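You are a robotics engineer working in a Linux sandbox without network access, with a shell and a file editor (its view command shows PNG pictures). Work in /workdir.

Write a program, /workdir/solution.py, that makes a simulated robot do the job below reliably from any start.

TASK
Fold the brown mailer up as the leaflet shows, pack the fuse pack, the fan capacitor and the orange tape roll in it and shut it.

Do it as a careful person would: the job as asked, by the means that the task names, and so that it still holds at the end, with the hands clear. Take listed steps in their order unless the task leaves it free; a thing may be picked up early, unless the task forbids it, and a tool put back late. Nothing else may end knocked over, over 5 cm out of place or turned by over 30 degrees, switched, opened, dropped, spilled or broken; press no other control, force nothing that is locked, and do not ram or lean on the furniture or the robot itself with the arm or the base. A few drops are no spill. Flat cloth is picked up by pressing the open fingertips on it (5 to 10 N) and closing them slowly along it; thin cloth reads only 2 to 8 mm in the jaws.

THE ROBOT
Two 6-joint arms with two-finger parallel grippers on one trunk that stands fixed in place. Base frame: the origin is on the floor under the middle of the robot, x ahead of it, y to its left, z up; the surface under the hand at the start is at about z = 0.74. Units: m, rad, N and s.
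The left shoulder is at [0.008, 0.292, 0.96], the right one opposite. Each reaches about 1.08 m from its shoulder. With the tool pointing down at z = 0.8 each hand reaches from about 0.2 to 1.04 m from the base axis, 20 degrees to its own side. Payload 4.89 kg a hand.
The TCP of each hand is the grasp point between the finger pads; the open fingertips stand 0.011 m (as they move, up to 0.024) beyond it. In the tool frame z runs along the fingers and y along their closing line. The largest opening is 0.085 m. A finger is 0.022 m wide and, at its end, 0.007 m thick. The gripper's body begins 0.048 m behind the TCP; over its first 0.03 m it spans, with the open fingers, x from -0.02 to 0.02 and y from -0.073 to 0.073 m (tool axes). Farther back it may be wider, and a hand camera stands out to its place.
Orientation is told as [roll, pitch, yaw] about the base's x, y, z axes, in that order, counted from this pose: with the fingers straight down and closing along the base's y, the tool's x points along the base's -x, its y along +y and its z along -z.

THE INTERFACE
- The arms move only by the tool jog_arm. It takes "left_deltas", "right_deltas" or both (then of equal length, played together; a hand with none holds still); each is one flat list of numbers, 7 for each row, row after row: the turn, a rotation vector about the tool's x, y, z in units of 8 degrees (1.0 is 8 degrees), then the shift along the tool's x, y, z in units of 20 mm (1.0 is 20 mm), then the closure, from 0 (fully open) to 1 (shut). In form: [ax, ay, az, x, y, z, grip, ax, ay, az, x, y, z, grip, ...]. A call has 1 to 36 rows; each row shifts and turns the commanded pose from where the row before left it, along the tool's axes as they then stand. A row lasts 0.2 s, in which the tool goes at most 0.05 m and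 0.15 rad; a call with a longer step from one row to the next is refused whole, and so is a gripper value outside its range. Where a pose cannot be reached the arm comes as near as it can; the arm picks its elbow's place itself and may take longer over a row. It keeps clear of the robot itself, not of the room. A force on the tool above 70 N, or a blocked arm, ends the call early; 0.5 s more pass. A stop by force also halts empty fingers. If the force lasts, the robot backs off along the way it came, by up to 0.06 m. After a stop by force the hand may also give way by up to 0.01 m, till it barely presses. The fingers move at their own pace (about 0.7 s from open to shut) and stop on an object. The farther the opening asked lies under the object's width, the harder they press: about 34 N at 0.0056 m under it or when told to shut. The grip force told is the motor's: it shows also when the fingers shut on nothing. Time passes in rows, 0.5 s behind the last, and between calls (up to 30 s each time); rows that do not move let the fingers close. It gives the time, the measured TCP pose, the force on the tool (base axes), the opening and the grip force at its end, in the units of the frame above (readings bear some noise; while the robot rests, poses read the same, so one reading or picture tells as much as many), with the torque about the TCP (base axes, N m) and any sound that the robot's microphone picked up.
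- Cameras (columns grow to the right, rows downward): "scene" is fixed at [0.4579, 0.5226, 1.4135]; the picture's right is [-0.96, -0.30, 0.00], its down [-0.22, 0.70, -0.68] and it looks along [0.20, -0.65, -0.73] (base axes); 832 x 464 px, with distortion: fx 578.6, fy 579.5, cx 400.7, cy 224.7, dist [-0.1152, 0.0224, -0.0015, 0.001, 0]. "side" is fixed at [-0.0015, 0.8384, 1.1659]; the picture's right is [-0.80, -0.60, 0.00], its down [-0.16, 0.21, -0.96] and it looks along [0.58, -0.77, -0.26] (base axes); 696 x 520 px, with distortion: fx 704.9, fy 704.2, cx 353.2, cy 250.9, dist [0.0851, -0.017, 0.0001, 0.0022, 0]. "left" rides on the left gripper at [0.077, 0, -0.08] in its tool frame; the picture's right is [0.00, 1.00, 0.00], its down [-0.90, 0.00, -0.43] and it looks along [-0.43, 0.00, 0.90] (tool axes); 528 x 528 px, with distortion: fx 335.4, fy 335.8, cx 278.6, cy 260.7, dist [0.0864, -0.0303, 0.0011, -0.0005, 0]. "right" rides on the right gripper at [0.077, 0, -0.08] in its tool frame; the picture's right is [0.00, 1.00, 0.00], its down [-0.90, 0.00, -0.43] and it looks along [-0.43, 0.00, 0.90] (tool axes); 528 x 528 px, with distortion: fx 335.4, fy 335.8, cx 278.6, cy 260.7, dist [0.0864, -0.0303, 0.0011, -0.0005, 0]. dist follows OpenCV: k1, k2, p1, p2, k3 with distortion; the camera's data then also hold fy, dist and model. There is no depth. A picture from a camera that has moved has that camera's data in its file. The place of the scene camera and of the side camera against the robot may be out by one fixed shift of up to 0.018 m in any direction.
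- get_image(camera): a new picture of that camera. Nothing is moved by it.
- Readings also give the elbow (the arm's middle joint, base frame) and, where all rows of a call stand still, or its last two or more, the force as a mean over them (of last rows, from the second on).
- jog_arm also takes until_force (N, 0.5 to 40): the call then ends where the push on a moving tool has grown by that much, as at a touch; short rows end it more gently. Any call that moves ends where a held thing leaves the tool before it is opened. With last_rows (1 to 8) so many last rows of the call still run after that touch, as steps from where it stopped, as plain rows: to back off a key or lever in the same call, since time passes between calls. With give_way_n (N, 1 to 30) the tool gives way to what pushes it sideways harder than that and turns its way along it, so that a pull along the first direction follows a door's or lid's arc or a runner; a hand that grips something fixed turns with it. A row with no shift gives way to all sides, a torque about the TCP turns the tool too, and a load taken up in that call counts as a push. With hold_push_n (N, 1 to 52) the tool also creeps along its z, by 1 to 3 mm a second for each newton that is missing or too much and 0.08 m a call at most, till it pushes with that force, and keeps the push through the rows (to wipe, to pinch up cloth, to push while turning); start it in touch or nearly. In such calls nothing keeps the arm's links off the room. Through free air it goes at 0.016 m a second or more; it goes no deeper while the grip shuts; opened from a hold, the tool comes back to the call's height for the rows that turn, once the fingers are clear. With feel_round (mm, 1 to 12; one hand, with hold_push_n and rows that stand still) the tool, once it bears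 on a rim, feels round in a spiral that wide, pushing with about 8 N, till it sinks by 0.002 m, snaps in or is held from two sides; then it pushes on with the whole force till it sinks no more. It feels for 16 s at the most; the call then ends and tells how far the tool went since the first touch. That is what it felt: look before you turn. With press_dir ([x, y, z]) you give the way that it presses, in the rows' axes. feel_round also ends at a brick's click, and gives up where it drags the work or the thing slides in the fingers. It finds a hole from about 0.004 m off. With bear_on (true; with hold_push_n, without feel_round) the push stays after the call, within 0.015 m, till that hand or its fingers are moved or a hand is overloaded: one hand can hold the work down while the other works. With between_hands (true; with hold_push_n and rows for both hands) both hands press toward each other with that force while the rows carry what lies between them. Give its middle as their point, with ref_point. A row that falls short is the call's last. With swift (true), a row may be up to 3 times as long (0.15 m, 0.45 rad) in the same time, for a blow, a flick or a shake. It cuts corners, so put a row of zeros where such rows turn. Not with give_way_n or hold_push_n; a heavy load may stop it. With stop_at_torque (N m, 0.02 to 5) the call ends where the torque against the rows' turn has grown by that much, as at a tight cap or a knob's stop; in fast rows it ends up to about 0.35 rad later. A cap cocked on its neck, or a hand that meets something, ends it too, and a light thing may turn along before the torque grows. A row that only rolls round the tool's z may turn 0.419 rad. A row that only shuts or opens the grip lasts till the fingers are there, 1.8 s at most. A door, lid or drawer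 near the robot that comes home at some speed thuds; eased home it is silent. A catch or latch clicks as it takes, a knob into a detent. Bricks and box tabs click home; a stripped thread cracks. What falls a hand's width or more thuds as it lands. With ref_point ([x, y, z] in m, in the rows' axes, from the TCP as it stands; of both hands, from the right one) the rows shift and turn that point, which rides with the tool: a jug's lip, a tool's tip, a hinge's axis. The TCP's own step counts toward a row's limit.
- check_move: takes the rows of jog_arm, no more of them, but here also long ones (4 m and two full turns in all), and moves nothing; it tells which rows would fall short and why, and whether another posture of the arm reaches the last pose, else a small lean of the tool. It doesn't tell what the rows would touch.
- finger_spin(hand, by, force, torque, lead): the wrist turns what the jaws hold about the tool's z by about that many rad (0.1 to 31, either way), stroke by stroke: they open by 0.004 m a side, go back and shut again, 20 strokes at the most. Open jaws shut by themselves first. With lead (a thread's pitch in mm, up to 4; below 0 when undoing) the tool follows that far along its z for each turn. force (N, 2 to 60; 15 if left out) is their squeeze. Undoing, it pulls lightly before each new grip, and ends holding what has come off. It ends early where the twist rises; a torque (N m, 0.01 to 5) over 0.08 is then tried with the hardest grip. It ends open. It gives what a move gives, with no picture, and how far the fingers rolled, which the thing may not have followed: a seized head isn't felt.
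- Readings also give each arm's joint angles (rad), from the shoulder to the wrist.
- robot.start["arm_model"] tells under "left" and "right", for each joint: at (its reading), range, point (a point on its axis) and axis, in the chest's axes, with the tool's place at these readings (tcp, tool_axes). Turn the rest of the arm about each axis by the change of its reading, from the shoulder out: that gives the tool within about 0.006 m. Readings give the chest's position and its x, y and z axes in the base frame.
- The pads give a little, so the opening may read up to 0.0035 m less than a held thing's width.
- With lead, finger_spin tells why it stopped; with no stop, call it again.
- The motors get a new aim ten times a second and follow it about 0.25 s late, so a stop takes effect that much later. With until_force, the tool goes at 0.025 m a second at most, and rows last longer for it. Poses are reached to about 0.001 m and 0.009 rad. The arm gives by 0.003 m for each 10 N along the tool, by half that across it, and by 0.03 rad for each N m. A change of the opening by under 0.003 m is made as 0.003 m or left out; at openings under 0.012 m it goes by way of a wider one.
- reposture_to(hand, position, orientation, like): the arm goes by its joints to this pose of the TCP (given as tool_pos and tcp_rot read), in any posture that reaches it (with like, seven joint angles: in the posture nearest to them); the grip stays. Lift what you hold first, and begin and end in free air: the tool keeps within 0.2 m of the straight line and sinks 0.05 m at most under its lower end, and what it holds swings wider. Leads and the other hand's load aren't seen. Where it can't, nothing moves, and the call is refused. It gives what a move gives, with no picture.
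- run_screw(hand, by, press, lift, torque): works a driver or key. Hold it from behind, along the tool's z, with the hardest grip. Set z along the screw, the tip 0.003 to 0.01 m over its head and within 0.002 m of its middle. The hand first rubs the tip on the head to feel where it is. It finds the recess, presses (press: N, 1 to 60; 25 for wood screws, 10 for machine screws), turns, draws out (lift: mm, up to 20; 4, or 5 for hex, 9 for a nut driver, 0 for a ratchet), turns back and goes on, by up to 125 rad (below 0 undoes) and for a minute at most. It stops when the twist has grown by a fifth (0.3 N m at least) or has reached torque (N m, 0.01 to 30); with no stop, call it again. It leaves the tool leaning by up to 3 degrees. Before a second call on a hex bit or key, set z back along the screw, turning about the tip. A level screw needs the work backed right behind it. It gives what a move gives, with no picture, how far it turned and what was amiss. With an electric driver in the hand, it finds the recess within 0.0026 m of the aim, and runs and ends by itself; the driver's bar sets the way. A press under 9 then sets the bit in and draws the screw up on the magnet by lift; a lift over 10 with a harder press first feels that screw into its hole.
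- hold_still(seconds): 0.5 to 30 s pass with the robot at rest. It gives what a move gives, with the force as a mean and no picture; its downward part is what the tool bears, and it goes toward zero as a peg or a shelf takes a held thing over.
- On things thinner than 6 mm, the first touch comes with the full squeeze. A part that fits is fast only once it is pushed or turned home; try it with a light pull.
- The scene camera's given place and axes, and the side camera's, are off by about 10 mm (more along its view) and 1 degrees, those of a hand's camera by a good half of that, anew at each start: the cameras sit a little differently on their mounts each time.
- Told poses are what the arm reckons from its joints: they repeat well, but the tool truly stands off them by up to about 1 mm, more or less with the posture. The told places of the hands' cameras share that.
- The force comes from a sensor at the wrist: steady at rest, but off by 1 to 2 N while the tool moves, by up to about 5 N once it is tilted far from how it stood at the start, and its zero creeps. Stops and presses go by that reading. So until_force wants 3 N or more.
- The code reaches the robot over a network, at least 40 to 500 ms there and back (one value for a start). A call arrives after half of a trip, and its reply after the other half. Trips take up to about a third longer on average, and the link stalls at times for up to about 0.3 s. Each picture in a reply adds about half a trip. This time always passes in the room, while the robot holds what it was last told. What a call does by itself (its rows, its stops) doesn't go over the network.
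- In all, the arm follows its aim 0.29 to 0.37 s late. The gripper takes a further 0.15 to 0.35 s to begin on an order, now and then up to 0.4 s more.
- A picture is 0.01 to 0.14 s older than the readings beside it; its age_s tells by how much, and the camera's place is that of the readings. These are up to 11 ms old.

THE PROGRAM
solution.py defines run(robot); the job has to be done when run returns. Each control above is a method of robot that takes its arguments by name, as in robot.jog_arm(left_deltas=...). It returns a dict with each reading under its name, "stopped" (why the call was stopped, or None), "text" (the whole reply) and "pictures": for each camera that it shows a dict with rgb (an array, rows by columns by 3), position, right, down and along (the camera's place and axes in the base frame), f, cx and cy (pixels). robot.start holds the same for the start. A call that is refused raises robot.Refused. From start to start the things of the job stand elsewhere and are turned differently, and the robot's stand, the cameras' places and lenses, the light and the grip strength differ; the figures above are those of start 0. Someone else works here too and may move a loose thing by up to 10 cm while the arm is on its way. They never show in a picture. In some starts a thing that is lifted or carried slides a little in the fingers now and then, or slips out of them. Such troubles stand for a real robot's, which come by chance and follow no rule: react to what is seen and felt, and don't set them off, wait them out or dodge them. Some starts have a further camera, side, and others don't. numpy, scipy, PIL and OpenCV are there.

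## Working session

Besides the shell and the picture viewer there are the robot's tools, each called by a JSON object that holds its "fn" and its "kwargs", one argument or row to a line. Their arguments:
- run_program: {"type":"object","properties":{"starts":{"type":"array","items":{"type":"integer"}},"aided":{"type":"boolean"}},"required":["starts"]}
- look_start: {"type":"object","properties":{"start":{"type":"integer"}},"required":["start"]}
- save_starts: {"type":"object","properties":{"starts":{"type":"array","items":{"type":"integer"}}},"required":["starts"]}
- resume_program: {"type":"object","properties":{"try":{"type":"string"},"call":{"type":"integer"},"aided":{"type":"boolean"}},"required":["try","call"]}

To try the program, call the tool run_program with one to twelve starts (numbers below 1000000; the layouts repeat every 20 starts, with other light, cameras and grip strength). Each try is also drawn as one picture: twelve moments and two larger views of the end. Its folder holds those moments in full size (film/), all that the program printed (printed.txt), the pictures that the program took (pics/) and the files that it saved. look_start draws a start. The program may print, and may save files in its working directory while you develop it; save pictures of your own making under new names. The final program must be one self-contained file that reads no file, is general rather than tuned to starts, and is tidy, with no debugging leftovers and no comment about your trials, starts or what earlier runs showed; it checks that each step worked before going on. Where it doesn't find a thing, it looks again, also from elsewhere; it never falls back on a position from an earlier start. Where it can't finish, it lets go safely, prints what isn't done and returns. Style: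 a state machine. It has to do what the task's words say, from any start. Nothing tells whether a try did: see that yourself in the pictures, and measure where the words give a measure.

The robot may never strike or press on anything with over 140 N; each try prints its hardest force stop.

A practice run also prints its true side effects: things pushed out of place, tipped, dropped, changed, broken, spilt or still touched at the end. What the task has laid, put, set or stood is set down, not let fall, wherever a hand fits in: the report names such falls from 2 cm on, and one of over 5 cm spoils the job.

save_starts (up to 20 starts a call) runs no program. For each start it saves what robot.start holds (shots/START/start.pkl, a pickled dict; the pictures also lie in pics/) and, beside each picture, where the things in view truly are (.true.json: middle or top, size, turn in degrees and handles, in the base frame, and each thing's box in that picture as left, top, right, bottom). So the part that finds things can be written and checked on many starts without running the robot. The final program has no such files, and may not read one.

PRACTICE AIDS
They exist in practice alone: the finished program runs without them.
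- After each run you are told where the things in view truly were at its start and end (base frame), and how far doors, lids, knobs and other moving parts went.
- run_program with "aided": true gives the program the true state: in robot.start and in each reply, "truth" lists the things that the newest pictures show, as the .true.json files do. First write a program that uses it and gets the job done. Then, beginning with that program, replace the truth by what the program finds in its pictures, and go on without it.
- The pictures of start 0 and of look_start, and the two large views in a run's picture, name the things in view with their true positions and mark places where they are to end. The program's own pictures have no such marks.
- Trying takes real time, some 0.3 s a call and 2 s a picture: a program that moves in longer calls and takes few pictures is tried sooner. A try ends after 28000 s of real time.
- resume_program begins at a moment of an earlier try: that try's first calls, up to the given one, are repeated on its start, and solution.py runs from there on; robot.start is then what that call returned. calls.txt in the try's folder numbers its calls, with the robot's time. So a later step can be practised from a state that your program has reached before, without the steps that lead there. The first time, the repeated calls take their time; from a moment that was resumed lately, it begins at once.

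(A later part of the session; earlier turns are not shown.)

```bash
cd /workdir; sed -n 250,312p src/e_job.py; cat src/z_dev.py; cat mk.py lg
```

```text
    def pick(self, hand, thing, lean=0, narrow=False):
        """Look closely and grip the thing. Gives the gripping move (world), or None if it is not in the jaws."""
        self.use(WORLD)
        width = thing.along if narrow else thing.across
        for _ in range(3):
            place = self.places[thing]
            axes = turn('z', self.grip_heading(thing, narrow)) @ DOWN
            above = Move(place.origin + (0, 0, 115), axes, FULL_OPENING, tips(FULL_OPENING), 35)
            sightings = self.look({hand: above})[0].sightings(thing, place, (130, 130))
            if not sightings:
                return None
            self.places[thing] = min(sightings)[1]
            if np.linalg.norm(self.places[thing].origin - place.origin) < 25:
                break
        axes = turn('z', self.grip_heading(thing, narrow)) @ turn('y', -lean) @ DOWN
        grip = Move(self.places[thing].origin + (0, 0, 5 + 11 * sin(lean)), axes,
                    min(FULL_OPENING, width + 30), tips(width))
        self.go(hand, grip.shifted(0, 0, 26))
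        if not self.go(hand, grip.slow(5), until_force=8):
            for squeeze in (2, 5):
                self.arms.grip(hand, width - squeeze)
                if self.arms.grip_force(hand) > 6:
                    return grip.with_opening(None)
        self.arms.back_out(hand, grip.opening, 100)
        return None

    def grip_heading(self, thing, narrow):
        """Square to the thing; for a round one, with the fingers away from its nearest neighbour."""
        place = self.places[thing]
        if thing.across != thing.along:
            return wrap(place.yaw + 90 * narrow, 180)
        offsets = [other.origin - place.origin for name, other in self.places.items() if name != thing]
        nearest = min(offsets, key=np.linalg.norm, default=vec(999, 0, 0))
        return wrap(np.degrees(np.arctan2(nearest[1], nearest[0])), 180) if np.linalg.norm(nearest) < 110 else 0

    def carrying_height(self, thing, goal):
        """Just off the table, unless another thing lies near the way."""
        way = np.linspace(self.places[thing].origin, goal * (1, 1, 0), 30)
        blocked = any(np.linalg.norm(way - place.origin, axis=1).min() < 90
                      for other, place in self.places.items() if other != thing)
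        return THING_HEIGHT + 8 if blocked else 10

    def set_down(self, hand, move, release):
        """Lower the thing until it stands, and open the jaws by `release`."""
        self.go(hand, move.shifted(0, 0, -2).slow(4), until_force=4)
        self.arms.grip(hand, min(FULL_OPENING, self.arms.width(hand) + release))

    # ------------------------------------------------------------ front wall and back wall

    def raise_walls(self):
        """Lift the floor by its overhanging front wall to crease the back wall, then crease the front wall."""
        arms = self.arms
        self.use(self.box)
        pin = Move((45, 105, 14), tool((0.45, 0.5, 0.75), vec(0.5, 0.55, -0.67)), 0)
        arms.go({'left': fork(0, 45, 205, 40), 'right': pin})
        arms.go({'left': fork(0, 45, 195, -16), 'right': pin.shifted(0, 0, -9)})
        arms.bear_down('right', 25)
        self.go('left', *(fork(*place) for place in ((0, 45, 169, -16), (2, 45, 169, -10), (10, 45, 168, -9),
                (20, 45, 166, -8), (30, 45, 162, -6), (40, 45, 158, -3), (48, 48, 150, -1.5))))
        self.go('left', *(front_grip(angle, angle, np.interp(angle, (60, 95), (0, 25)), opening=10, offset=3)
                          for angle in range(50, 96, 5)))
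        self.go('left', *[front_grip(95, 95)] * 5)
        self.check_hold('left', CARD, 'front wall')


# ======== development wrapper ========
import pickle, sys, base64, traceback
np.set_printoptions(precision=0, suppress=True, linewidth=250)
LOG = open('log.txt', 'w')
def log(*a): print(*a, file=LOG, flush=True)
SH = {'front wall': 'F', 'back wall': 'B', 'lid': 'L', 'tuck flap': 'T'}
for s_ in HANDS:
    for k_, v_ in {'front ear': 'fe', 'back ear': 'be', 'outer wall': 'o', 'wall top': 't', 'inner wall': 'i', 'lid wing': 'w'}.items(): SH[s_ + ' ' + k_] = s_[0] + v_
def I(v): return '[' + ' '.join(str(int(round(float(x)))) for x in v) + ']'
class Proxy:
    def __init__(s, rb): s.rb = rb; s.start = rb.start; s.Refused = rb.Refused; s.n = 0; s.th = {}; s.now = {}; s.note(rb.start)
    def note(s, r):
        if r.get('truth'): s.now = {t['name']: t for t in r['truth']}; s.th.update(s.now)
    def __getattr__(s, k):
        f = getattr(s.rb, k)
        def g(**kw):
            s.n += 1
            try: r = f(**kw)
            except s.Refused as e: log('REFUSED', e); raise
            s.note(r)
            if k == 'get_image':
                p = r['pictures'][kw['camera']]; log(s.n, 'pic', kw['camera'])
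                if KEEP: pickle.dump((kw['camera'], p, r.get('truth'), JOB.mounts[kw['camera']].__dict__ if kw['camera'] in HANDS else 0, JOB.box and tuple(JOB.box)), open(f'pic_{s.n:03d}.pkl', 'wb'))
            return r
        return g
def ang(rb, fr):
    o = ' '.join(f"{v}{rb.now['brown mailer ' + k]['now']:.0f}" for k, v in SH.items() if 'brown mailer ' + k in rb.now and abs(rb.now['brown mailer ' + k]['now']) >= 2)
    if 'brown mailer' in rb.now and fr:
        m = rb.now['brown mailer']; o += f" |{I(fr.to_local(vec(*m['centre']) * 1e3 - (0, 0, 740)))} y{wrap(m['yaw'] - fr.yaw):.0f} t{m['tilt']}"
    return o
def report(s, paths):
    f = sys._getframe(2)
    while f.f_code.co_name in ('go', 'grip', 'look', 'bear_down', 'back_out', 'home'): f = f.f_back
    ex = ' '.join(l for l in s.reading['text'].split('\n') if not l.startswith(('time_s', 'left_', 'right_', 'chest', 'stops so far', 'left joints', 'right joints')))
    ex = ex.replace('the force on the tool changed by as much as was asked; the commanded pose now lies on the row', 'TOUCH').split("'s line")[0][:200]
    o = ' '.join(f"{h[0]}{I(s.here(h, m[-1].ref).point)}e{I(s.here(h, m[-1].ref).point - m[-1].point)}w{s.width(h):.1f}/{s.grip_force(h):.0f}" for h, m in paths.items())
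    log(s.robot.n, f'{f.f_code.co_name}:{f.f_lineno}', o, 'F' + I(s.force('left')) + I(s.force('right')), ang(s.robot, JOB.box), ex)
Arms.report = report
def plain(x):
    if isinstance(x, Frame): return ('F', *map(float, x))
    if isinstance(x, Thing): return ('T', x.name)
    if isinstance(x, Mount): return ('M', x.error, x.white)
    if isinstance(x, Counter): return ('C', dict(x))
    if isinstance(x, dict): return {plain(k): plain(v) for k, v in x.items()}
    if isinstance(x, list): return [plain(v) for v in x]
    return x
def rich(x):
    if isinstance(x, tuple) and isinstance(x[0], str):
        if x[0] == 'C': return Counter(x[1])
        if x[0] == 'F': return Frame(*x[1:])
        if x[0] == 'T': return [t for t in THINGS if t.name == x[1]][0]
        if x[0] == 'M': m = Mount(); m.error, m.white = x[1:]; return m
    if isinstance(x, dict): return {rich(k): rich(v) for k, v in x.items()}
    if isinstance(x, list): return [rich(v) for v in x]
    return x
class Stop(Exception): pass
def enter(j, state):
    rb = j.robot
    if SCENE and state not in ('survey', 'clear', 'slide', 'feel_table') and not getattr(j, 'fresh', 0): rb.get_image(camera='scene')
    j.fresh = 0
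    log(f'== {state} after call {rb.n}', 'box', j.box and I(j.box), 'edge', j.edge and I(j.edge), ang(rb, j.box), {t.name[:4]: I(p) for t, p in j.places.items()}, getattr(j, 'rim', ''),
        {t.name[:4]: I(j.box.to_local(p.origin)[:2]) for t, p in getattr(j, 'inside', {}).items()},
        'true', {n[:4]: I(j.box.to_local(vec(*t['centre']) * 1e3 - (0, 0, 740))) for n, t in rb.th.items() if n in [x.name for x in THINGS]} if state in ('pack', 'wings') else '')
    d = dict(state=state, n=rb.n, job=plain({k: v for k, v in j.__dict__.items() if k not in ('robot', 'arms', 'shots', 'plan')}), arms=plain({k: v for k, v in j.arms.__dict__.items() if k not in ('robot', 'reading')}))
    pickle.dump(d, open(f'state_{rb.n:03d}.pkl', 'wb'))
    if state == UNTIL: raise Stop
Job.enter = enter
def run(robot):
    global JOB
    rb = Proxy(robot); JOB = j = Job(rb); first = 'survey'
    if RESUME:
        d = pickle.loads(base64.b64decode(RESUME)); j.__dict__.update(rich(d['job'])); j.arms.__dict__.update(rich(d['arms'])); rb.n = d['n']; first = d['state']; j.fresh = 1
    try: j.run(first)
    except Stop: print('dev stop')
    except Exception: traceback.print_exc(file=LOG); raise
    rb.get_image(camera='scene'); log('== end', rb.n, ang(rb, j.box))
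#!/usr/bin/env python3
"""mk.py final | mk.py [until=STATE] [resume=DIR:CALL] [scene=0] [extra=FILE]"""
import sys,glob,base64
a=dict(x.split('=') if '=' in x else (x,1) for x in sys.argv[1:])
s=''.join(open(f).read() for f in sorted(glob.glob('/workdir/src/[a-y]_*.py')))
if 'final' in a: s=''.join(l for l in s.splitlines(True) if '#DEV' not in l)
else:
    r=None
    if 'resume' in a:
        d,c=a['resume'].split(':'); r=base64.b64encode(open(glob.glob(f'/workdir/runs/{d}/state_{int(c):03d}.pkl')[0],'rb').read()).decode()
    s+=open('/workdir/src/z_dev.py').read()+f"\nUNTIL={a.get('until')!r}\nSCENE={a.get('scene',1)}\nKEEP=1\nRESUME={r!r}\n"
    if 'extra' in a: s+=open(a['extra']).read()
open('/workdir/solution.py','w').write(s); compile(s,'s','exec'); print(len(s.splitlines()),'lines')
#!/bin/bash
# lg RUNGLOB [grep pattern] [tail n] [width]
for d in /workdir/runs/$1; do echo "## $(basename $d): $(tail -1 $d/printed.txt | cut -c1-200)"; grep -E -- "${2:-.}" $d/log.txt | tail -${3:-60} | sed -E 's/ [lr][fb]e90//g; s/ t0( |$)/ /; s/ y-?0 / /; s/ e?\[0 0 0\]/ /g; s/e\[0 0 0\]//g' | cut -c1-${4:-170}; done
```

```bash
cd /workdir; cat src/b_eyes.py
```

```text
# ---------------------------------------------------------------- the mailer and the things

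HALF_OUTLINE = [(0, -127), (90, -127), (90, -124), (115, -124), (138, -112), (138, -57.5), (93, -57.5), (93, -54),
                (166, -54), (173, -49), (244, -49), (244, 49), (173, 49), (166, 54), (93, 54), (93, 57.5),
                (138, 57.5), (138, 112), (115, 124), (82, 128), (120, 145), (146, 174), (146, 203), (82, 225),
                (77, 232), (77, 280), (58, 298), (0, 298)]
BLANK = np.array(HALF_OUTLINE + [(-x, y) for x, y in HALF_OUTLINE[::-1]])


def edge_points(stretches, z):
    """Points and outward normals along straight stretches of an outline, given anticlockwise for X > 0."""
    points, normals = [], []
    for a, b in stretches:
        a, b = vec(*a, z), vec(*b, z)
        along = unit(b - a)
        for point in np.linspace(a, b, int(np.linalg.norm(b - a) / 5) + 2):
            for mirror in (1, -1):
                points.append(point * (mirror, 1, 1))
                normals.append(vec(mirror * along[1], -along[0], 0))
    return np.array(points), np.array(normals)


FLAP_STRETCHES = [((145, -55.4), (162, -55.4)), ((178, -51), (238, -48.5)), ((243.7, -11), (243.7, 11)),
                  ((238, 48.5), (178, 51)), ((162, 55.4), (145, 55.4))]
FLAP_EDGES = edge_points(FLAP_STRETCHES, CARD)
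BLANK_EDGES = edge_points(FLAP_STRETCHES + [
    ((16, -127), (84, -127)), ((139.4, -105), (139.4, -63)), ((139.4, 63), (139.4, 105)), ((146, 178), (146, 199)),
    ((140, 204.7), (92, 221.6)), ((77.4, 238), (77.4, 274)), ((52, 298), (2, 298))], CARD)
RIM_EDGES = tuple(np.vstack(parts) for parts in zip(edge_points([((94.3, -45), (94.3, 40))], 76),
                                                    edge_points([((16, -55.5), (84, -55.5))], 74.5)))
SHUT_BOX = np.array([(x, y, z) for x in (-95, 95) for y in (-56, 57) for z in (0, 77)])

THING_HEIGHT = 18
Thing = namedtuple('Thing', 'name colour across along')     # its size across the jaws and along them
FUSES = Thing('fuse pack', 'blue', 70, 45)
TAPE = Thing('orange tape roll', 'orange', 52, 52)
CAPACITOR = Thing('fan capacitor', 'black', 47, 35)
THINGS = (FUSES, TAPE, CAPACITOR)


# ---------------------------------------------------------------- pictures

class Shot:
    """A picture from a hand's camera. `redness` is log(red / green), `warmth` log(red / blue); the table has 0."""

    def __init__(self, picture, mount, table_z=TABLE_Z):
        self.picture, self.mount, self.table_z = picture, mount, table_z
        rgb = cv2.GaussianBlur(picture['rgb'].astype(np.float32), (0, 0), 0.8) + 6
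        self.light = rgb.mean(axis=2)
        self.tints = np.log(rgb[..., :1] / rgb[..., 1:])
        rows, columns = np.indices(self.light.shape) / self.light.shape[0]
        self.unhidden = ((rows < 0.56) | (abs(columns - 0.52) < 0.11) & (rows < 0.86)).astype(np.float32)
        if mount.white is None:
            mount.white = self.table_tint()
        self.redness, self.warmth = np.moveaxis(self.tints - mount.white, -1, 0).copy()

    def table_tint(self):
        x, y = np.meshgrid(np.arange(560, 800, 4), np.arange(-560, 560, 4))
        tints = np.dstack([self.sample(self.tints[..., k].copy(), np.dstack([x, y, 0 * x])) for k in (0, 1)])
        tints = tints[np.isfinite(tints[..., 0])]
        tint = np.percentile(tints, 20, axis=0)
        for _ in range(5):
            tint = np.median(tints[abs(tints[:, 1] - tint[1]) < 0.12], axis=0)
        return tint

    def camera(self, error=None):
        """Place and axes of the camera, corrected for how it sits on its mount."""
        error = self.mount.error if error is None else error
        axes = np.column_stack([self.picture[name] for name in ('right', 'down', 'along')])
        place = np.array(self.picture['position']) * 1000 - vec(0, 0, self.table_z) + axes @ error[:3]
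        return place, axes @ Rotation.from_rotvec(np.radians(error[3:])).as_matrix()

    def rays(self, points):
        place, axes = self.camera()
        return (points - place) @ axes

    def sample(self, image, points):
        """Values of an image at a 2-D array of world points; NaN where they are not in view."""
        x, y, z = np.moveaxis(self.rays(points), -1, 0)
        x, y = x / np.maximum(z, 1), y / np.maximum(z, 1)
        k1, k2, p1, p2, k3 = self.picture['dist']
        r2 = np.minimum(x * x + y * y, 2)
        scale = 1 + r2 * (k1 + r2 * (k2 + r2 * k3))
        u = self.picture['f'] * (x * scale + 2 * p1 * x * y + p2 * (r2 + 2 * x * x)) + self.picture['cx']
        v = self.picture['fy'] * (y * scale + 2 * p2 * x * y + p1 * (r2 + 2 * y * y)) + self.picture['cy']
        u, v = (np.clip(w, -9, 9999).astype(np.float32) for w in (u, v))
        seen = (cv2.remap(self.unhidden, u, v, cv2.INTER_LINEAR) > 0.99) & (z > 1)
        return np.where(seen, cv2.remap(image, u, v, cv2.INTER_LINEAR), np.nan)

    def card_edges(self, frame, edges, reach):
        """Which of the model's edge points show a step from card to table nearby, and the rays to those steps."""
        points, normals = edges
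        steps = np.arange(-reach - 4, reach + 4.01, 0.5)
        lines = frame.to_world(points[:, None] + steps[:, None] * normals[:, None])
        warmth, light = self.sample(self.warmth, lines), self.sample(self.light, lines)
        found, places = [], []
        for i in np.flatnonzero(np.isfinite(warmth).all(axis=1)):
            k = 8 + np.argmax((warmth[i, :-4] - warmth[i, 4:])[6:-6])
            inside, outside = warmth[i, k - 8:k - 4].mean(), warmth[i, k + 5:k + 9].mean()
            if inside - outside > 0.2 and abs(outside) < 0.22 and light[i, k + 8] > 0.75 * light[i, k - 8]:
                excess = ((warmth[i] - outside) * light[i])[k - 6:k + 7]
                share = np.clip(excess / max(excess[:2].mean(), 1), 0, 1)
                found.append(i)
                places.append(points[i] + (steps[k - 6] + 0.5 * (share.sum() - 0.5)) * normals[i])
        return np.array(found, int), self.rays(frame.to_world(np.reshape(places, (-1, 3))))

    def shut_box(self, box, edge):
        """How much of the shut box's silhouette shows card, and the area of card that sticks out of it."""
        x, y = np.meshgrid(np.arange(-300, 300.0), np.arange(-200, 300.0))
        points = box.to_world(np.dstack([x, y, 0 * x]))
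        place = box.to_local(self.camera()[0])
        shadow = place + (SHUT_BOX - place) * place[2] / (place[2] - SHUT_BOX[:, 2:])
        outside = np.ones(x.shape, np.uint8)
        cv2.fillConvexPoly(outside, cv2.convexHull(np.rint(shadow[:, :2] + (300, 200)).astype(np.int32)), 0)
        distance = cv2.distanceTransform(outside, cv2.DIST_L2, 5)
        warmth = self.sample(self.warmth, points)
        card = warmth > 0.24
        band = (distance > 8) & (distance < 40) & (edge.to_local(points)[..., 0] > 8)
        return card[(outside == 0) & np.isfinite(warmth)].mean(), int((card & band).sum())

    def coloured(self, colour):
        if colour == 'blue':
            return self.warmth < -0.45
        if colour == 'orange':
            return (self.redness > 0.36) & (self.warmth > 0.5) & (self.light > 0.33 * np.median(self.light))
        small = cv2.resize(self.light, None, fx=0.25, fy=0.25, interpolation=cv2.INTER_AREA)
        around = cv2.resize(cv2.morphologyEx(small, cv2.MORPH_CLOSE, np.ones((35, 35))), self.light.shape[::-1])
        grey = cv2.morphologyEx((abs(self.warmth) < 0.3).astype(np.uint8), cv2.MORPH_OPEN, np.ones((5, 5)))
        return (self.light < 0.55 * around) & (grey > 0)

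    def sightings(self, thing, frame, half_size, cell=1.0, floor=0):
        """Patches that could be the thing, within half_size of a frame, as (misfit, frame of the thing).

        A flat thing's footprint is what its silhouette covers both at the height of its foot and of its top.
        The thing's y axis runs across the jaws.
        """
        x, y = np.meshgrid(*(np.arange(-half, half + 0.1, cell) for half in half_size))
        mask = self.coloured(thing.colour).astype(np.float32)
        gap = cv2.getStructuringElement(cv2.MORPH_ELLIPSE, (2 * int(4 / cell) + 1,) * 2)
        layers, hidden = [], np.zeros(x.shape, bool)
        for z in (floor, floor + THING_HEIGHT):
            layer = self.sample(mask, frame.to_world(np.dstack([x, y, z + 0 * x])))
            hidden |= np.isnan(layer)
            layer = cv2.morphologyEx((layer > 0.5).astype(np.uint8), cv2.MORPH_CLOSE, gap)
            outlines = cv2.findContours(layer, cv2.RETR_EXTERNAL, cv2.CHAIN_APPROX_NONE)[0]
            for outline in outlines:
                cv2.fillConvexPoly(layer, cv2.convexHull(outline), 1)
            layers.append(layer)
        footprints = cv2.morphologyEx(layers[0] & layers[1], cv2.MORPH_OPEN, gap)
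        cut_off = cv2.dilate(hidden.astype(np.uint8), gap)
        found = []
        self.dbg = []  #DEV
        for outline in cv2.findContours(footprints, cv2.RETR_EXTERNAL, cv2.CHAIN_APPROX_NONE)[0]:
            (u, v), size, angle = cv2.minAreaRect(outline)
            size = (np.array(size) + 1) * cell
            if (size[0] > size[1]) != (thing.along > thing.across):
                size, angle = size[::-1], angle + 90
            misfit = abs(np.log(size / (thing.along, thing.across))).sum()
            misfit += 0.3 * cut_off[outline[:, 0, 1], outline[:, 0, 0]].any()
            centre = frame.to_world(vec(u * cell - half_size[0], v * cell - half_size[1], 0))
            place = Frame(centre[0], centre[1], wrap(frame.yaw + angle, 180))
            if misfit < 0.7:
                misfit += self.doubt(thing, place, floor)
            self.dbg.append((misfit, place, size, (0, 0, 0)))  #DEV
            if misfit < 0.7:
                found.append((misfit, place))
        return found

    def doubt(self, thing, place, floor):
        """A penalty for a patch on the table with little bare table round it, or a black one that is not dark."""
        x, y = np.meshgrid(np.linspace(-0.4, 0.4, 15) * thing.along, np.linspace(-0.4, 0.4, 15) * thing.across)
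        top = place.to_world(np.dstack([x, y, floor + THING_HEIGHT + 0 * x]))
        angles, radii = np.meshgrid(np.arange(0, 360, 6), np.hypot(thing.along, thing.across) / 2 + vec(12, 18, 24))
        ring = place.to_world(np.dstack([radii * cos(angles), radii * sin(angles), floor + 0 * radii]))
        (top_light, top_warmth), (light, warmth) = (
            [values[np.isfinite(values)] for values in (self.sample(self.light, points), self.sample(self.warmth, points))]
            for points in (top, ring))
        if not (light.size and top_light.size):
            return 1
        bright = np.percentile(light, 75)
        if thing.colour == 'black' and (abs(np.median(top_warmth)) > 0.2
                                        or np.percentile(top_light, 35) > (0.6 if floor else 0.46) * bright):
            return 1
        return 0 if floor else 0.7 * (1 - ((abs(warmth) < 0.22) & (light > 0.45 * bright)).mean())


class Mount:
    """What is learnt about a camera: its shift (mm) and turn (degrees) on the mount, and the table's tint."""
    SPREAD = vec(6, 6, 10, 0.6, 0.6, 0.6)

    def __init__(self):
        self.error = np.zeros(6)
        self.white = None


def fit_edges(shots, frame, edges, reaches=(14, 6, 3), calibrate=False):
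    """Fit the box frame (and the cameras' mounts) to card edges. Gives the frame and how many points agree."""
    mounts = list(dict.fromkeys(shot.mount for shot in shots)) if calibrate else []
    agreeing = 0
    for reach in reaches:
        seen = [(shot, *shot.card_edges(frame, edges, reach)) for shot in shots]
        if sum(len(found) for _, found, _ in seen) < 12:
            return frame, 0

        def misfit(p):
            errors = dict(zip(mounts, p[3:].reshape(-1, 6)))
            parts = []
            for shot, found, rays in seen:
                place, axes = shot.camera(errors.get(shot.mount))
                points, rays = edges[0][found], rays @ axes.T
                hits = place + rays * (points[:, 2:] - place[2]) / rays[:, 2:]
                parts.append(((Frame(*p[:3]).to_local(hits) - points) * edges[1][found]).sum(axis=1))
            priors = [error / Mount.SPREAD for error in errors.values()]
            return np.concatenate(parts + priors + [(p[:3] - frame) * 0.05])

        fit = least_squares(misfit, np.concatenate([frame] + [m.error for m in mounts]),
                            loss='soft_l1' if reach == reaches[0] else 'cauchy', f_scale=1.0)
        frame = Frame(*fit.x[:3])
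        for mount, error in zip(mounts, fit.x[3:].reshape(-1, 6)):
            mount.error = error
        agreeing = int((abs(fit.fun[:-len(fit.x)]) < 2).sum())
    fit_edges.last = (seen, fit.fun)  #DEV
    return frame, agreeing


def search_rim(shot, guess):
    """The frame near `guess` at which most of the rim's edges are seen."""
    shifts = range(-120, 121, 20)
    frames = [Frame(guess.x + x, guess.y + y, guess.yaw + yaw) for x in shifts for y in shifts for yaw in (0, -15, 15)]
    return fit_edges([shot], max(frames, key=lambda frame: len(shot.card_edges(frame, RIM_EDGES, 12)[0])), RIM_EDGES)[0]


class Plan:
    """The table from above, put together from several pictures. Rows run along x, columns along y."""
    CELL, X0, Y0, SHAPE = 4, 120, -900, (260, 450)

    def __init__(self, shots):
        self.x, self.y = np.indices(self.SHAPE) * self.CELL + vec(self.X0, self.Y0)[:, None, None]
        points = np.dstack([self.x, self.y, 0 * self.x])
        count, self.bare, self.card = (np.zeros(self.SHAPE, np.float32) for _ in range(3))
        for shot in shots:
            warmth, light = shot.sample(shot.warmth, points), shot.sample(shot.light, points)
            grey = abs(warmth) < 0.2
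            count += np.isfinite(warmth)
            if grey.any():
                self.bare += grey & (light > 0.5 * np.median(light[grey]))
            self.card += (warmth > 0.24) & (warmth < 0.8)
        self.seen = count > 0
        self.bare /= np.maximum(count, 1)
        self.card /= np.maximum(count, 1)

    def cells(self, points):
        """(column, row) of world points."""
        return np.rint((np.asarray(points)[..., 1::-1] - (self.Y0, self.X0)) / self.CELL).astype(np.int32)

    def draw(self, frame, corners, image):
        """Fill a polygon that is given in a frame."""
        cv2.fillPoly(image, [self.cells(frame.to_world(np.pad(corners, ((0, 0), (0, 1)))))], 1)

    def distance_from(self, mask):
        return cv2.distanceTransform((mask == 0).astype(np.uint8), cv2.DIST_L2, 5) * self.CELL

    def at(self, image, frame):
        column, row = np.clip(self.cells(frame.origin), 0, np.array(self.SHAPE[::-1]) - 1)
        return image[row, column]

    def near_edge(self):
        """A frame on the table's near edge, its x pointing into the table."""
        step = np.zeros(self.SHAPE, np.float32)
        step[2:-2] = (self.bare[4:] - self.bare[:-4]) * (self.seen[4:] & self.seen[:-4])
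        step = cv2.blur(step, (1, 3))
        xs, ys = np.arange(220, 680, 1.0), np.arange(-560, 560, 8.0)
        best = (0, None)
        for yaw in np.arange(-20, 20.1, 0.25):
            rows = (xs[:, None] - ys * np.tan(np.radians(yaw)) - self.X0) / self.CELL
            columns = np.broadcast_to((ys - self.Y0) / self.CELL, rows.shape)
            score = cv2.remap(step, columns.astype(np.float32), rows.astype(np.float32), cv2.INTER_LINEAR).mean(axis=1)
            if score.max() > best[0]:
                best = (score.max(), Frame(xs[score.argmax()], 0, yaw))
        return best[1] if best[0] > 0.2 else None

    def sides(self, edge):
        """The y of the table's right and left edge."""
        bare = self.bare[(self.x[:, 0] > edge.x + 20) & (self.x[:, 0] < edge.x + 300)].mean(axis=0) > 0.6
        wide = np.convolve(bare, np.ones(9), 'same') > 8
        return (self.y[0, wide].min() - 16, self.y[0, wide].max() + 16) if wide.any() else (0, 0)

    def blank(self, edge):
        """Rough frame of the flat mailer, by matching its outline against the card seen on the table."""
        on_table = edge.to_local(np.dstack([self.x, self.y, 0 * self.x]))[..., 0] > 6
        radius = 84
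        evidence = np.pad(((self.card - self.bare) * on_table).astype(np.float32), radius)
        best = (0, None)
        for yaw in range(-180, 180, 4):
            corners = BLANK @ turn('z', yaw)[:2, :2].T
            shape = np.zeros((2 * radius + 1,) * 2, np.float32)
            cv2.fillPoly(shape, [np.rint(corners[:, ::-1] / self.CELL + radius).astype(np.int32)], 1)
            pattern = 2 * shape - cv2.dilate(shape, np.ones((15, 15), np.uint8))
            score = cv2.matchTemplate(evidence, pattern, cv2.TM_CCORR) / abs(pattern).sum()
            cell = np.unravel_index(score.argmax(), score.shape)
            if score[cell] > best[0]:
                best = (score[cell], Frame(self.x[cell], self.y[cell], yaw))
        self.score = best[0]  #DEV
        return best[1] if best[0] > 0.45 else None
```

```bash
cd /workdir; sed -n 312,360p src/e_job.py; ./lg '046*' '^== (pack|wings|clear|end)|TROUBLE' 14 260
```

```text
        self.check_hold('left', CARD, 'front wall')
        off = arms.here('right')
        self.go('right', off.shifted(10, 12, 20),
                off.shifted(220, 0, 150)._replace(axes=tool((0.5, 0.2, 0.8), vec(0.5, 0.55, -0.67))))
        self.box = self.box._replace(x=np.clip(FLIP_X, self.box.x - 100, self.box.x))
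        self.use(self.box)
        self.go('left', front_grip(95, 95).slow(10))
        self.go('left', *(front_grip(angle, angle, radius=41) for angle in (*range(100, 141, 5), 140, 140, 140)))
        arms.wait(3)
        self.go('left', *(front_grip(angle, angle) for angle in range(135, 79, -5)))
        self.box = self.at_work()
        self.use(self.box)
        self.go('left', front_grip(80, 80).slow(12))
        self.go('left', *(front_grip(angle, np.interp(angle, (0, 80), (90, 80))) for angle in range(75, -1, -5)))
        self.go('left', *(front_grip(0, angle) for angle in (95, 100, 105, 110, 115, 120, 120, 120)))
        arms.wait(3)
        self.go('left', *(front_grip(0, angle) for angle in range(115, 89, -5)))
        self.check_hold('left', CARD, 'front wall')
        return 'check_place'

    def check_place(self):
        """See by the side flaps where the box has come to stand, and take the front wall anew if it has slid."""
        self.use(WORLD)
        for x in (130, 170, 90):
            shot = self.look({'right': viewpoint(self.box.to_world(vec(x, -10, 380)), self.box.yaw + 90, 12)})
            box, agreeing = fit_edges(shot, self.box, FLAP_EDGES)
            log('flaps', agreeing, self.box.to_local(box.origin).round(1).tolist(), wrap(box.yaw - self.box.yaw))  #DEV
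            if agreeing >= 25:
                break
        else:
            raise Trouble('the box was not found')
        self.home('right')
        slid = np.linalg.norm(box.to_world(SHUT_BOX) - self.box.to_world(SHUT_BOX), axis=1).max() > 3
        self.box = box if slid else self.box
        self.use(self.box)
        if slid:
            self.arms.grip('left', 16)
            self.go('left', front_grip(0, 90, opening=16).slow(4))
            self.arms.grip('left', 0)
            self.check_hold('left', CARD, 'front wall')
        return 'crease_back_wall'

    def check_hold(self, hand, thickness, name):
        if not thickness / 2 < self.arms.width(hand) < thickness + 3:
            raise Trouble(f'the {name} is not in the jaws')

    def crease_back_wall(self):
        """Bend the back wall far over, so that it springs back to upright."""
        behind = behind_back_wall(55, 12)
## 046_start22: The mailer is folded, packed and shut.
== clear after call 17 box [623 -86 -67] edge [448 0 1]  |[-9 3 1] {'oran': '[837 -359 1]', 'fuse': '[735 401 -75]', 'fan ': '[615 -319 57]'}  {} true 
== pack after call 170 box [560 0 -90] edge [448 0 0] lo90 lt93 li86 ro90 rt92 ri88 |[-1 1 1] {'oran': '[837 -359 1]', 'fuse': '[735 401 -75]', 'fan ': '[688 -412 1]'}  {} true {'fuse': '[-404 181 9]', 'fan ': '[408 118 9]', 'oran': '[351 273 9]'}
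== pack after call 192 box [563 1 -90] edge [448 0 0] lo90 lt93 li86 ro90 rt92 ri88 |[0 -2 1] {'oran': '[834 -352 -45]', 'fuse': '[742 404 -76]', 'fan ': '[685 -403 0]'} 58 {} true {'fuse': '[-403 178 9]', 'fan ': '[409 114 9]', 'oran': '[214 -23 9]'}
== pack after call 209 box [563 1 -90] edge [448 0 0] lo90 lt93 li86 ro90 rt92 ri88 |[0 -2 1] {'oran': '[543 -213 -90]', 'fuse': '[741 404 -76]', 'fan ': '[684 -404 0]'} 54 {} true {'fuse': '[-403 179 9]', 'fan ': '[409 115 9]', 'oran': '[269 -21 9]'}
== pack after call 240 box [563 1 -90] edge [448 0 0] lo90 lt93 li86 ro90 rt92 ri88 |[1 -2 1] {'oran': '[544 -269 -45]', 'fuse': '[741 404 -76]', 'fan ': '[685 -403 0]'} 62 {} true {'fuse': '[-403 179 9]', 'fan ': '[409 114 9]', 'oran': '[45 -22 12]'}
== pack after call 269 box [563 1 -90] edge [448 0 0] lo90 lt93 li86 ro90 rt92 ri88 |[1 -2 1] {'fuse': '[739 403 -76]', 'fan ': '[683 -403 0]'} 60 {} true {'fuse': '[-7 25 12]', 'fan ': '[409 112 9]', 'oran': '[44 -22 12]'}
== pack after call 295 box [563 1 -90] edge [448 0 0] lo90 lt93 li86 ro90 rt92 ri88 |[1 5 1] {'fan ': '[682 -406 0]'} 62 {} true {'fuse': '[-7 35 12]', 'fan ': '[-17 -3 18]', 'oran': '[44 -14 12]'}
== wings after call 300 box [570 0 -90] edge [448 0 0] lo90 lt93 li86 ro90 rt92 ri88 |[0 -2 1] {'fan ': '[682 -406 0]'} 52 {} true {'fuse': '[-8 28 12]', 'fan ': '[-18 -10 18]', 'oran': '[44 -21 12]'}
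== end 345 lo90 lt92 li87 lw94 ro90 rt91 ri89 rw94 |[1 -2 1] 
## 046_start26: The mailer is folded, packed and shut.
== clear after call 17 box [631 -9 -70] edge [494 0 0]  |[1 4 1] y-2 {'fuse': '[771 279 46]', 'fan ': '[832 -191 64]', 'oran': '[759 -342 0]'}  {} true 
== pack after call 166 box [587 0 -90] edge [500 0 0] lo90 lt93 li86 ro90 rt92 ri88 |[-1 1 1] {'fuse': '[774 279 46]', 'fan ': '[847 -271 0]', 'oran': '[761 -342 0]'}  {} true {'fuse': '[-279 194 9]', 'fan ': '[271 267 9]', 'oran': '[342 175 9]'}
== pack after call 186 box [590 3 -90] edge [500 0 0] lo90 lt93 li86 ro90 rt92 ri88 |[2 -2 1] {'fuse': '[780 280 45]', 'fan ': '[849 -268 0]', 'oran': '[766 -341 -45]'} 50 {} true {'fuse': '[-275 193 9]', 'fan ': '[275 263 9]', 'oran': '[345 170 9]'}
== pack after call 217 box [590 3 -90] edge [500 0 0] lo90 lt93 li86 ro90 rt92 ri88 |[2 -2 1] {'fuse': '[780 280 45]', 'fan ': '[850 -268 0]', 'oran': '[765 -340 -45]'} 64 {} true {'fuse': '[-275 193 9]', 'fan ': '[276 262 9]', 'oran': '[44 -23 12]'}
== pack after call 237 box [590 2 -89] edge [500 0 0] lo90 lt93 li86 ro90 rt92 ri88 |[1 -2 1] y-1 {'fuse': '[779 279 47]', 'fan ': '[849 -268 0]'} 56 {} true {'fuse': '[-195 179 9]', 'fan ': '[276 261 9]', 'oran': '[43 -23 12]'}
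== pack after call 264 box [590 3 -90] edge [500 0 0] F90 B90 L-10 lt93 ro90 rt92 ri88 |[153 -22 1] y2 {'fuse': '[766 200 45]', 'fan ': '[851 -269 0]'} 53 {} true {'fuse': '[-6 24 9]', 'fan ': '[276 261 9]', 'oran': '[195 -44 12]'}
== pack after call 296 box [571 -150 -88] edge [500 0 0] F90 B90 L-10 lt93 ro90 rt92 ri88 |[1 -1 1] {'fuse': '[613 8 0]', 'fan ': '[851 -267 0]'} 65 {} true {'fuse': '[-270 49 9]', 'fan ': '[133 277 9]', 'oran': '[42 -25 12]'}
== pack after call 323 box [571 -150 -88] edge [500 0 0] F90 B90 L-10 lt93 ro90 rt92 ri88 |[1 -1 1] {'fuse': '[608 123 2]', 'fan ': '[851 -267 0]'} 63 {} true {'fuse': '[-7 27 12]', 'fan ': '[132 278 9]', 'oran': '[42 -25 12]'}
== pack after call 351 box [572 -150 -88] edge [500 0 0] F90 B90 L-10 lt93 ro90 rt92 ri88 |[1 -2 1] {'fan ': '[854 -268 0]'} 57 {} true {'fuse': '[-7 26 12]', 'fan ': '[-19 -20 12]', 'oran': '[47 -26 12]'}
== wings after call 375 box [572 -150 -88] edge [500 0 0] F90 B90 L-10 lt93 ro90 rt92 ri88 |[1 -2 1] {} 61 {} true {'fuse': '[-7 27 12]', 'fan ': '[-18 -20 12]', 'oran': '[47 -26 12]'}
== end 421 lo90 lt92 li87 lw92 ro90 rt90 ri89 rw92 |[0 -3 1] 
## 046_start29: The mailer is folded, packed and shut.
== clear after call 17 box [589 36 -27] edge [403 0 0]  |[-3 -5 1] y1 {'fan ': '[823 -191 -34]', 'oran': '[586 -256 90]', 'fuse': '[675 463 -46]'}  {} true 
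== pack after call 189 box [560 0 -90] edge [399 0 0] lo90 lt94 li86 ro90 rt78 ri101 |[0 0 1] {'fan ': '[803 -277 0]', 'oran': '[693 -345 90]', 'fuse': '[674 464 -49]'}  {} true {'fuse': '[-463 107 9]', 'fan ': '[272 249 9]', 'oran': '[336 132 9]'}
== pack after call 219 box [561 1 -90] edge [399 0 0] lo90 lt94 li86 ro90 rt78 ri101 |[1 -1 1] {'fan ': '[806 -271 0]', 'oran': '[692 -336 -45]', 'fuse': '[667 464 -49]'} 65 {} true {'fuse': '[-462 108 9]', 'fan ': '[274 247 9]', 'oran': '[44 -21 12]'}
== pack after call 247 box [561 0 -90] edge [399 0 0] lo90 lt94 li86 ro90 rt78 ri101 |[0 -1 1] {'fan ': '[806 -271 0]', 'fuse': '[668 464 -49]'} 63 {} true {'fuse': '[-7 26 12]', 'fan ': '[274 246 9]', 'oran': '[45 -21 12]'}
== pack after call 274 box [561 0 -90] edge [399 0 0] lo90 lt94 li86 ro90 rt78 ri101 |[0 -1 1] {'fan ': '[806 -272 0]'} 59 {} true {'fuse': '[-8 26 12]', 'fan ': '[-19 -18 12]', 'oran': '[48 -21 12]'}
== wings after call 279 box [561 0 -90] edge [399 0 0] lo90 lt94 li86 ro90 rt78 ri101 |[0 -1 1] {'fan ': '[806 -272 0]'} 57 {} true {'fuse': '[-7 26 12]', 'fan ': '[-19 -18 12]', 'oran': '[48 -21 12]'}
== end 324 lo90 lt93 li86 lw93 ro90 rt77 ri103 rw92 |[0 -1 1] y1 
## 046_start36: The mailer is folded, packed and shut.
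== clear after call 17 box [708 96 -180] edge [496 0 0]  |[-1 3 1] {'oran': '[642 -307 -90]', 'fuse': '[681 315 72]', 'fan ': '[895 -425 -56]'}  {} true 
== pack after call 268 box [587 0 -90] edge [500 0 0] lo90 lt93 li86 ro90 rt91 ri88 |[-1 1 1] {'oran': '[709 -352 -90]', 'fuse': '[713 340 0]', 'fan ': '[896 -425 -54]'}  {} true {'fuse': '[-338 125 9]', 'fan ': '[429 309 9]', 'oran': '[352 122 9]'}
== pack after call 299 box [589 0 -90] edge [500 0 0] lo90 lt93 li86 ro90 rt91 ri88 |[0 -1 1] {'oran': '[710 -352 -45]', 'fuse': '[713 337 0]', 'fan ': '[894 -425 -54]'} 63 {} true {'fuse': '[-337 124 9]', 'fan ': '[430 306 9]', 'oran': '[43 -19 12]'}
== pack after call 326 box [589 0 -90] edge [500 0 0] lo90 lt93 li86 ro90 rt91 ri88 |[0 -1 1] {'fuse': '[713 337 0]', 'fan ': '[894 -425 -56]'} 61 {} true {'fuse': '[-8 26 12]', 'fan ': '[430 305 9]', 'oran': '[43 -19 12]'}
== pack after call 354 box [589 0 -90] edge [500 0 0] lo90 lt93 li86 ro90 rt91 ri88 |[0 -1 1] {'fan ': '[896 -425 -54]'} 65 {} true {'fuse': '[-8 26 12]', 'fan ': '[-19 -18 12]', 'oran': '[46 -19 12]'}
== wings after call 359 box [589 0 -90] edge [500 0 0] lo90 lt93 li86 ro90 rt91 ri88 |[0 -1 1] {'fan ': '[896 -425 -54]'} 67 {} true {'fuse': '[-8 26 12]', 'fan ': '[-19 -18 12]', 'oran': '[46 -19 12]'}
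== end 404 lo90 lt92 li87 lw94 ro90 rt90 ri90 rw94 |[0 -1 1] 
## 046_start37: The mailer is folded, packed and shut.
== clear after call 17 box [609 -111 -103] edge [496 0 0]  |[-16 2 1] y-1 {'oran': '[847 -460 -90]', 'fuse': '[692 285 53]', 'fan ': '[775 -342 0]'}  {} true 
== pack after call 220 box [587 0 -90] edge [500 0 0] lo90 lt93 li86 ro90 rt92 ri88 |[0 1 1] {'oran': '[846 -460 0]', 'fuse': '[712 333 0]', 'fan ': '[766 -392 0]'}  {} true {'fuse': '[-330 130 9]', 'fan ': '[381 182 9]', 'oran': '[447 259 9]'}
== pack after call 252 box [590 0 -90] edge [500 0 0] lo90 lt93 li86 ro90 rt92 ri88 |[0 -2 1] {'oran': '[846 -448 0]', 'fuse': '[717 330 0]', 'fan ': '[767 -378 0]'} 62 {} true {'fuse': '[-330 128 9]', 'fan ': '[381 178 9]', 'oran': '[44 -23 12]'}
== pack after call 279 box [590 0 -90] edge [500 0 0] lo90 lt93 li86 ro90 rt92 ri88 |[0 -2 1] {'fuse': '[716 330 0]', 'fan ': '[767 -378 0]'} 63 {} true {'fuse': '[-6 26 12]', 'fan ': '[382 178 9]', 'oran': '[44 -23 12]'}
== pack after call 306 box [589 0 -90] edge [500 0 0] lo90 lt93 li86 ro90 rt92 ri88 |[0 -1 1] {'fan ': '[768 -380 0]'} 61 {} true {'fuse': '[-6 27 12]', 'fan ': '[-18 -19 12]', 'oran': '[48 -22 12]'}
== wings after call 311 box [589 0 -90] edge [500 0 0] lo90 lt93 li86 ro90 rt92 ri88 |[0 -1 1] {'fan ': '[768 -380 0]'} 61 {} true {'fuse': '[-6 27 12]', 'fan ': '[-18 -19 12]', 'oran': '[48 -23 12]'}
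== end 357 lo90 lt93 li87 lw94 ro90 rt90 ri89 rw94 |[1 7 1] y1 
## 046_start39: The mailer is folded, packed and shut.
== clear after call 17 box [587 -54 -69] edge [395 0 0]  |[-5 6 1] {'fuse': '[597 256 39]', 'oran': '[730 -405 -90]', 'fan ': '[543 -415 0]'}  {} true 
== clear after call 41 box [587 -53 -69] edge [395 0 0]  |[-5 5 1] {'fuse': '[671 198 36]', 'oran': '[730 -405 -90]', 'fan ': '[544 -491 0]'}  {} true 
== pack after call 194 box [560 0 -90] edge [400 0 0] lo90 lt93 li86 ro90 rt92 ri87 |[-1 0 1] {'fuse': '[758 270 0]', 'oran': '[731 -405 -90]', 'fan ': '[545 -491 0]'}  {} true {'fuse': '[-276 204 9]', 'fan ': '[484 -15 9]', 'oran': '[399 171 9]'}
== pack after call 225 box [562 1 -90] edge [400 0 0] lo90 lt93 li86 ro90 rt92 ri87 |[0 -2 1] {'fuse': '[764 276 0]', 'oran': '[732 -400 -45]', 'fan ': '[544 -482 -7]'} 65 {} true {'fuse': '[-275 202 9]', 'fan ': '[485 -17 9]', 'oran': '[45 -23 12]'}
== pack after call 251 box [562 1 -90] edge [400 0 0] lo90 lt93 li86 ro90 rt92 ri87 |[0 -2 1] {'fuse': '[764 276 0]', 'fan ': '[544 -482 0]'} 64 {} true {'fuse': '[-8 24 12]', 'fan ': '[485 -17 9]', 'oran': '[45 -23 12]'}
== pack after call 278 box [562 1 -90] edge [400 0 0] lo90 lt93 li86 ro90 rt92 ri87 |[0 -2 1] {'fan ': '[544 -480 0]'} 68 {} true {'fuse': '[-8 24 12]', 'fan ': '[-19 -21 12]', 'oran': '[47 -23 12]'}
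== wings after call 283 box [562 1 -90] edge [400 0 0] lo90 lt93 li86 ro90 rt92 ri87 |[0 -2 1] {'fan ': '[544 -480 0]'} 64 {} true {'fuse': '[-8 24 12]', 'fan ': '[-19 -21 12]', 'oran': '[47 -23 12]'}
== end 328 lo90 lt92 li87 lw94 ro90 rt91 ri88 rw94 |[1 -1 1] 
```

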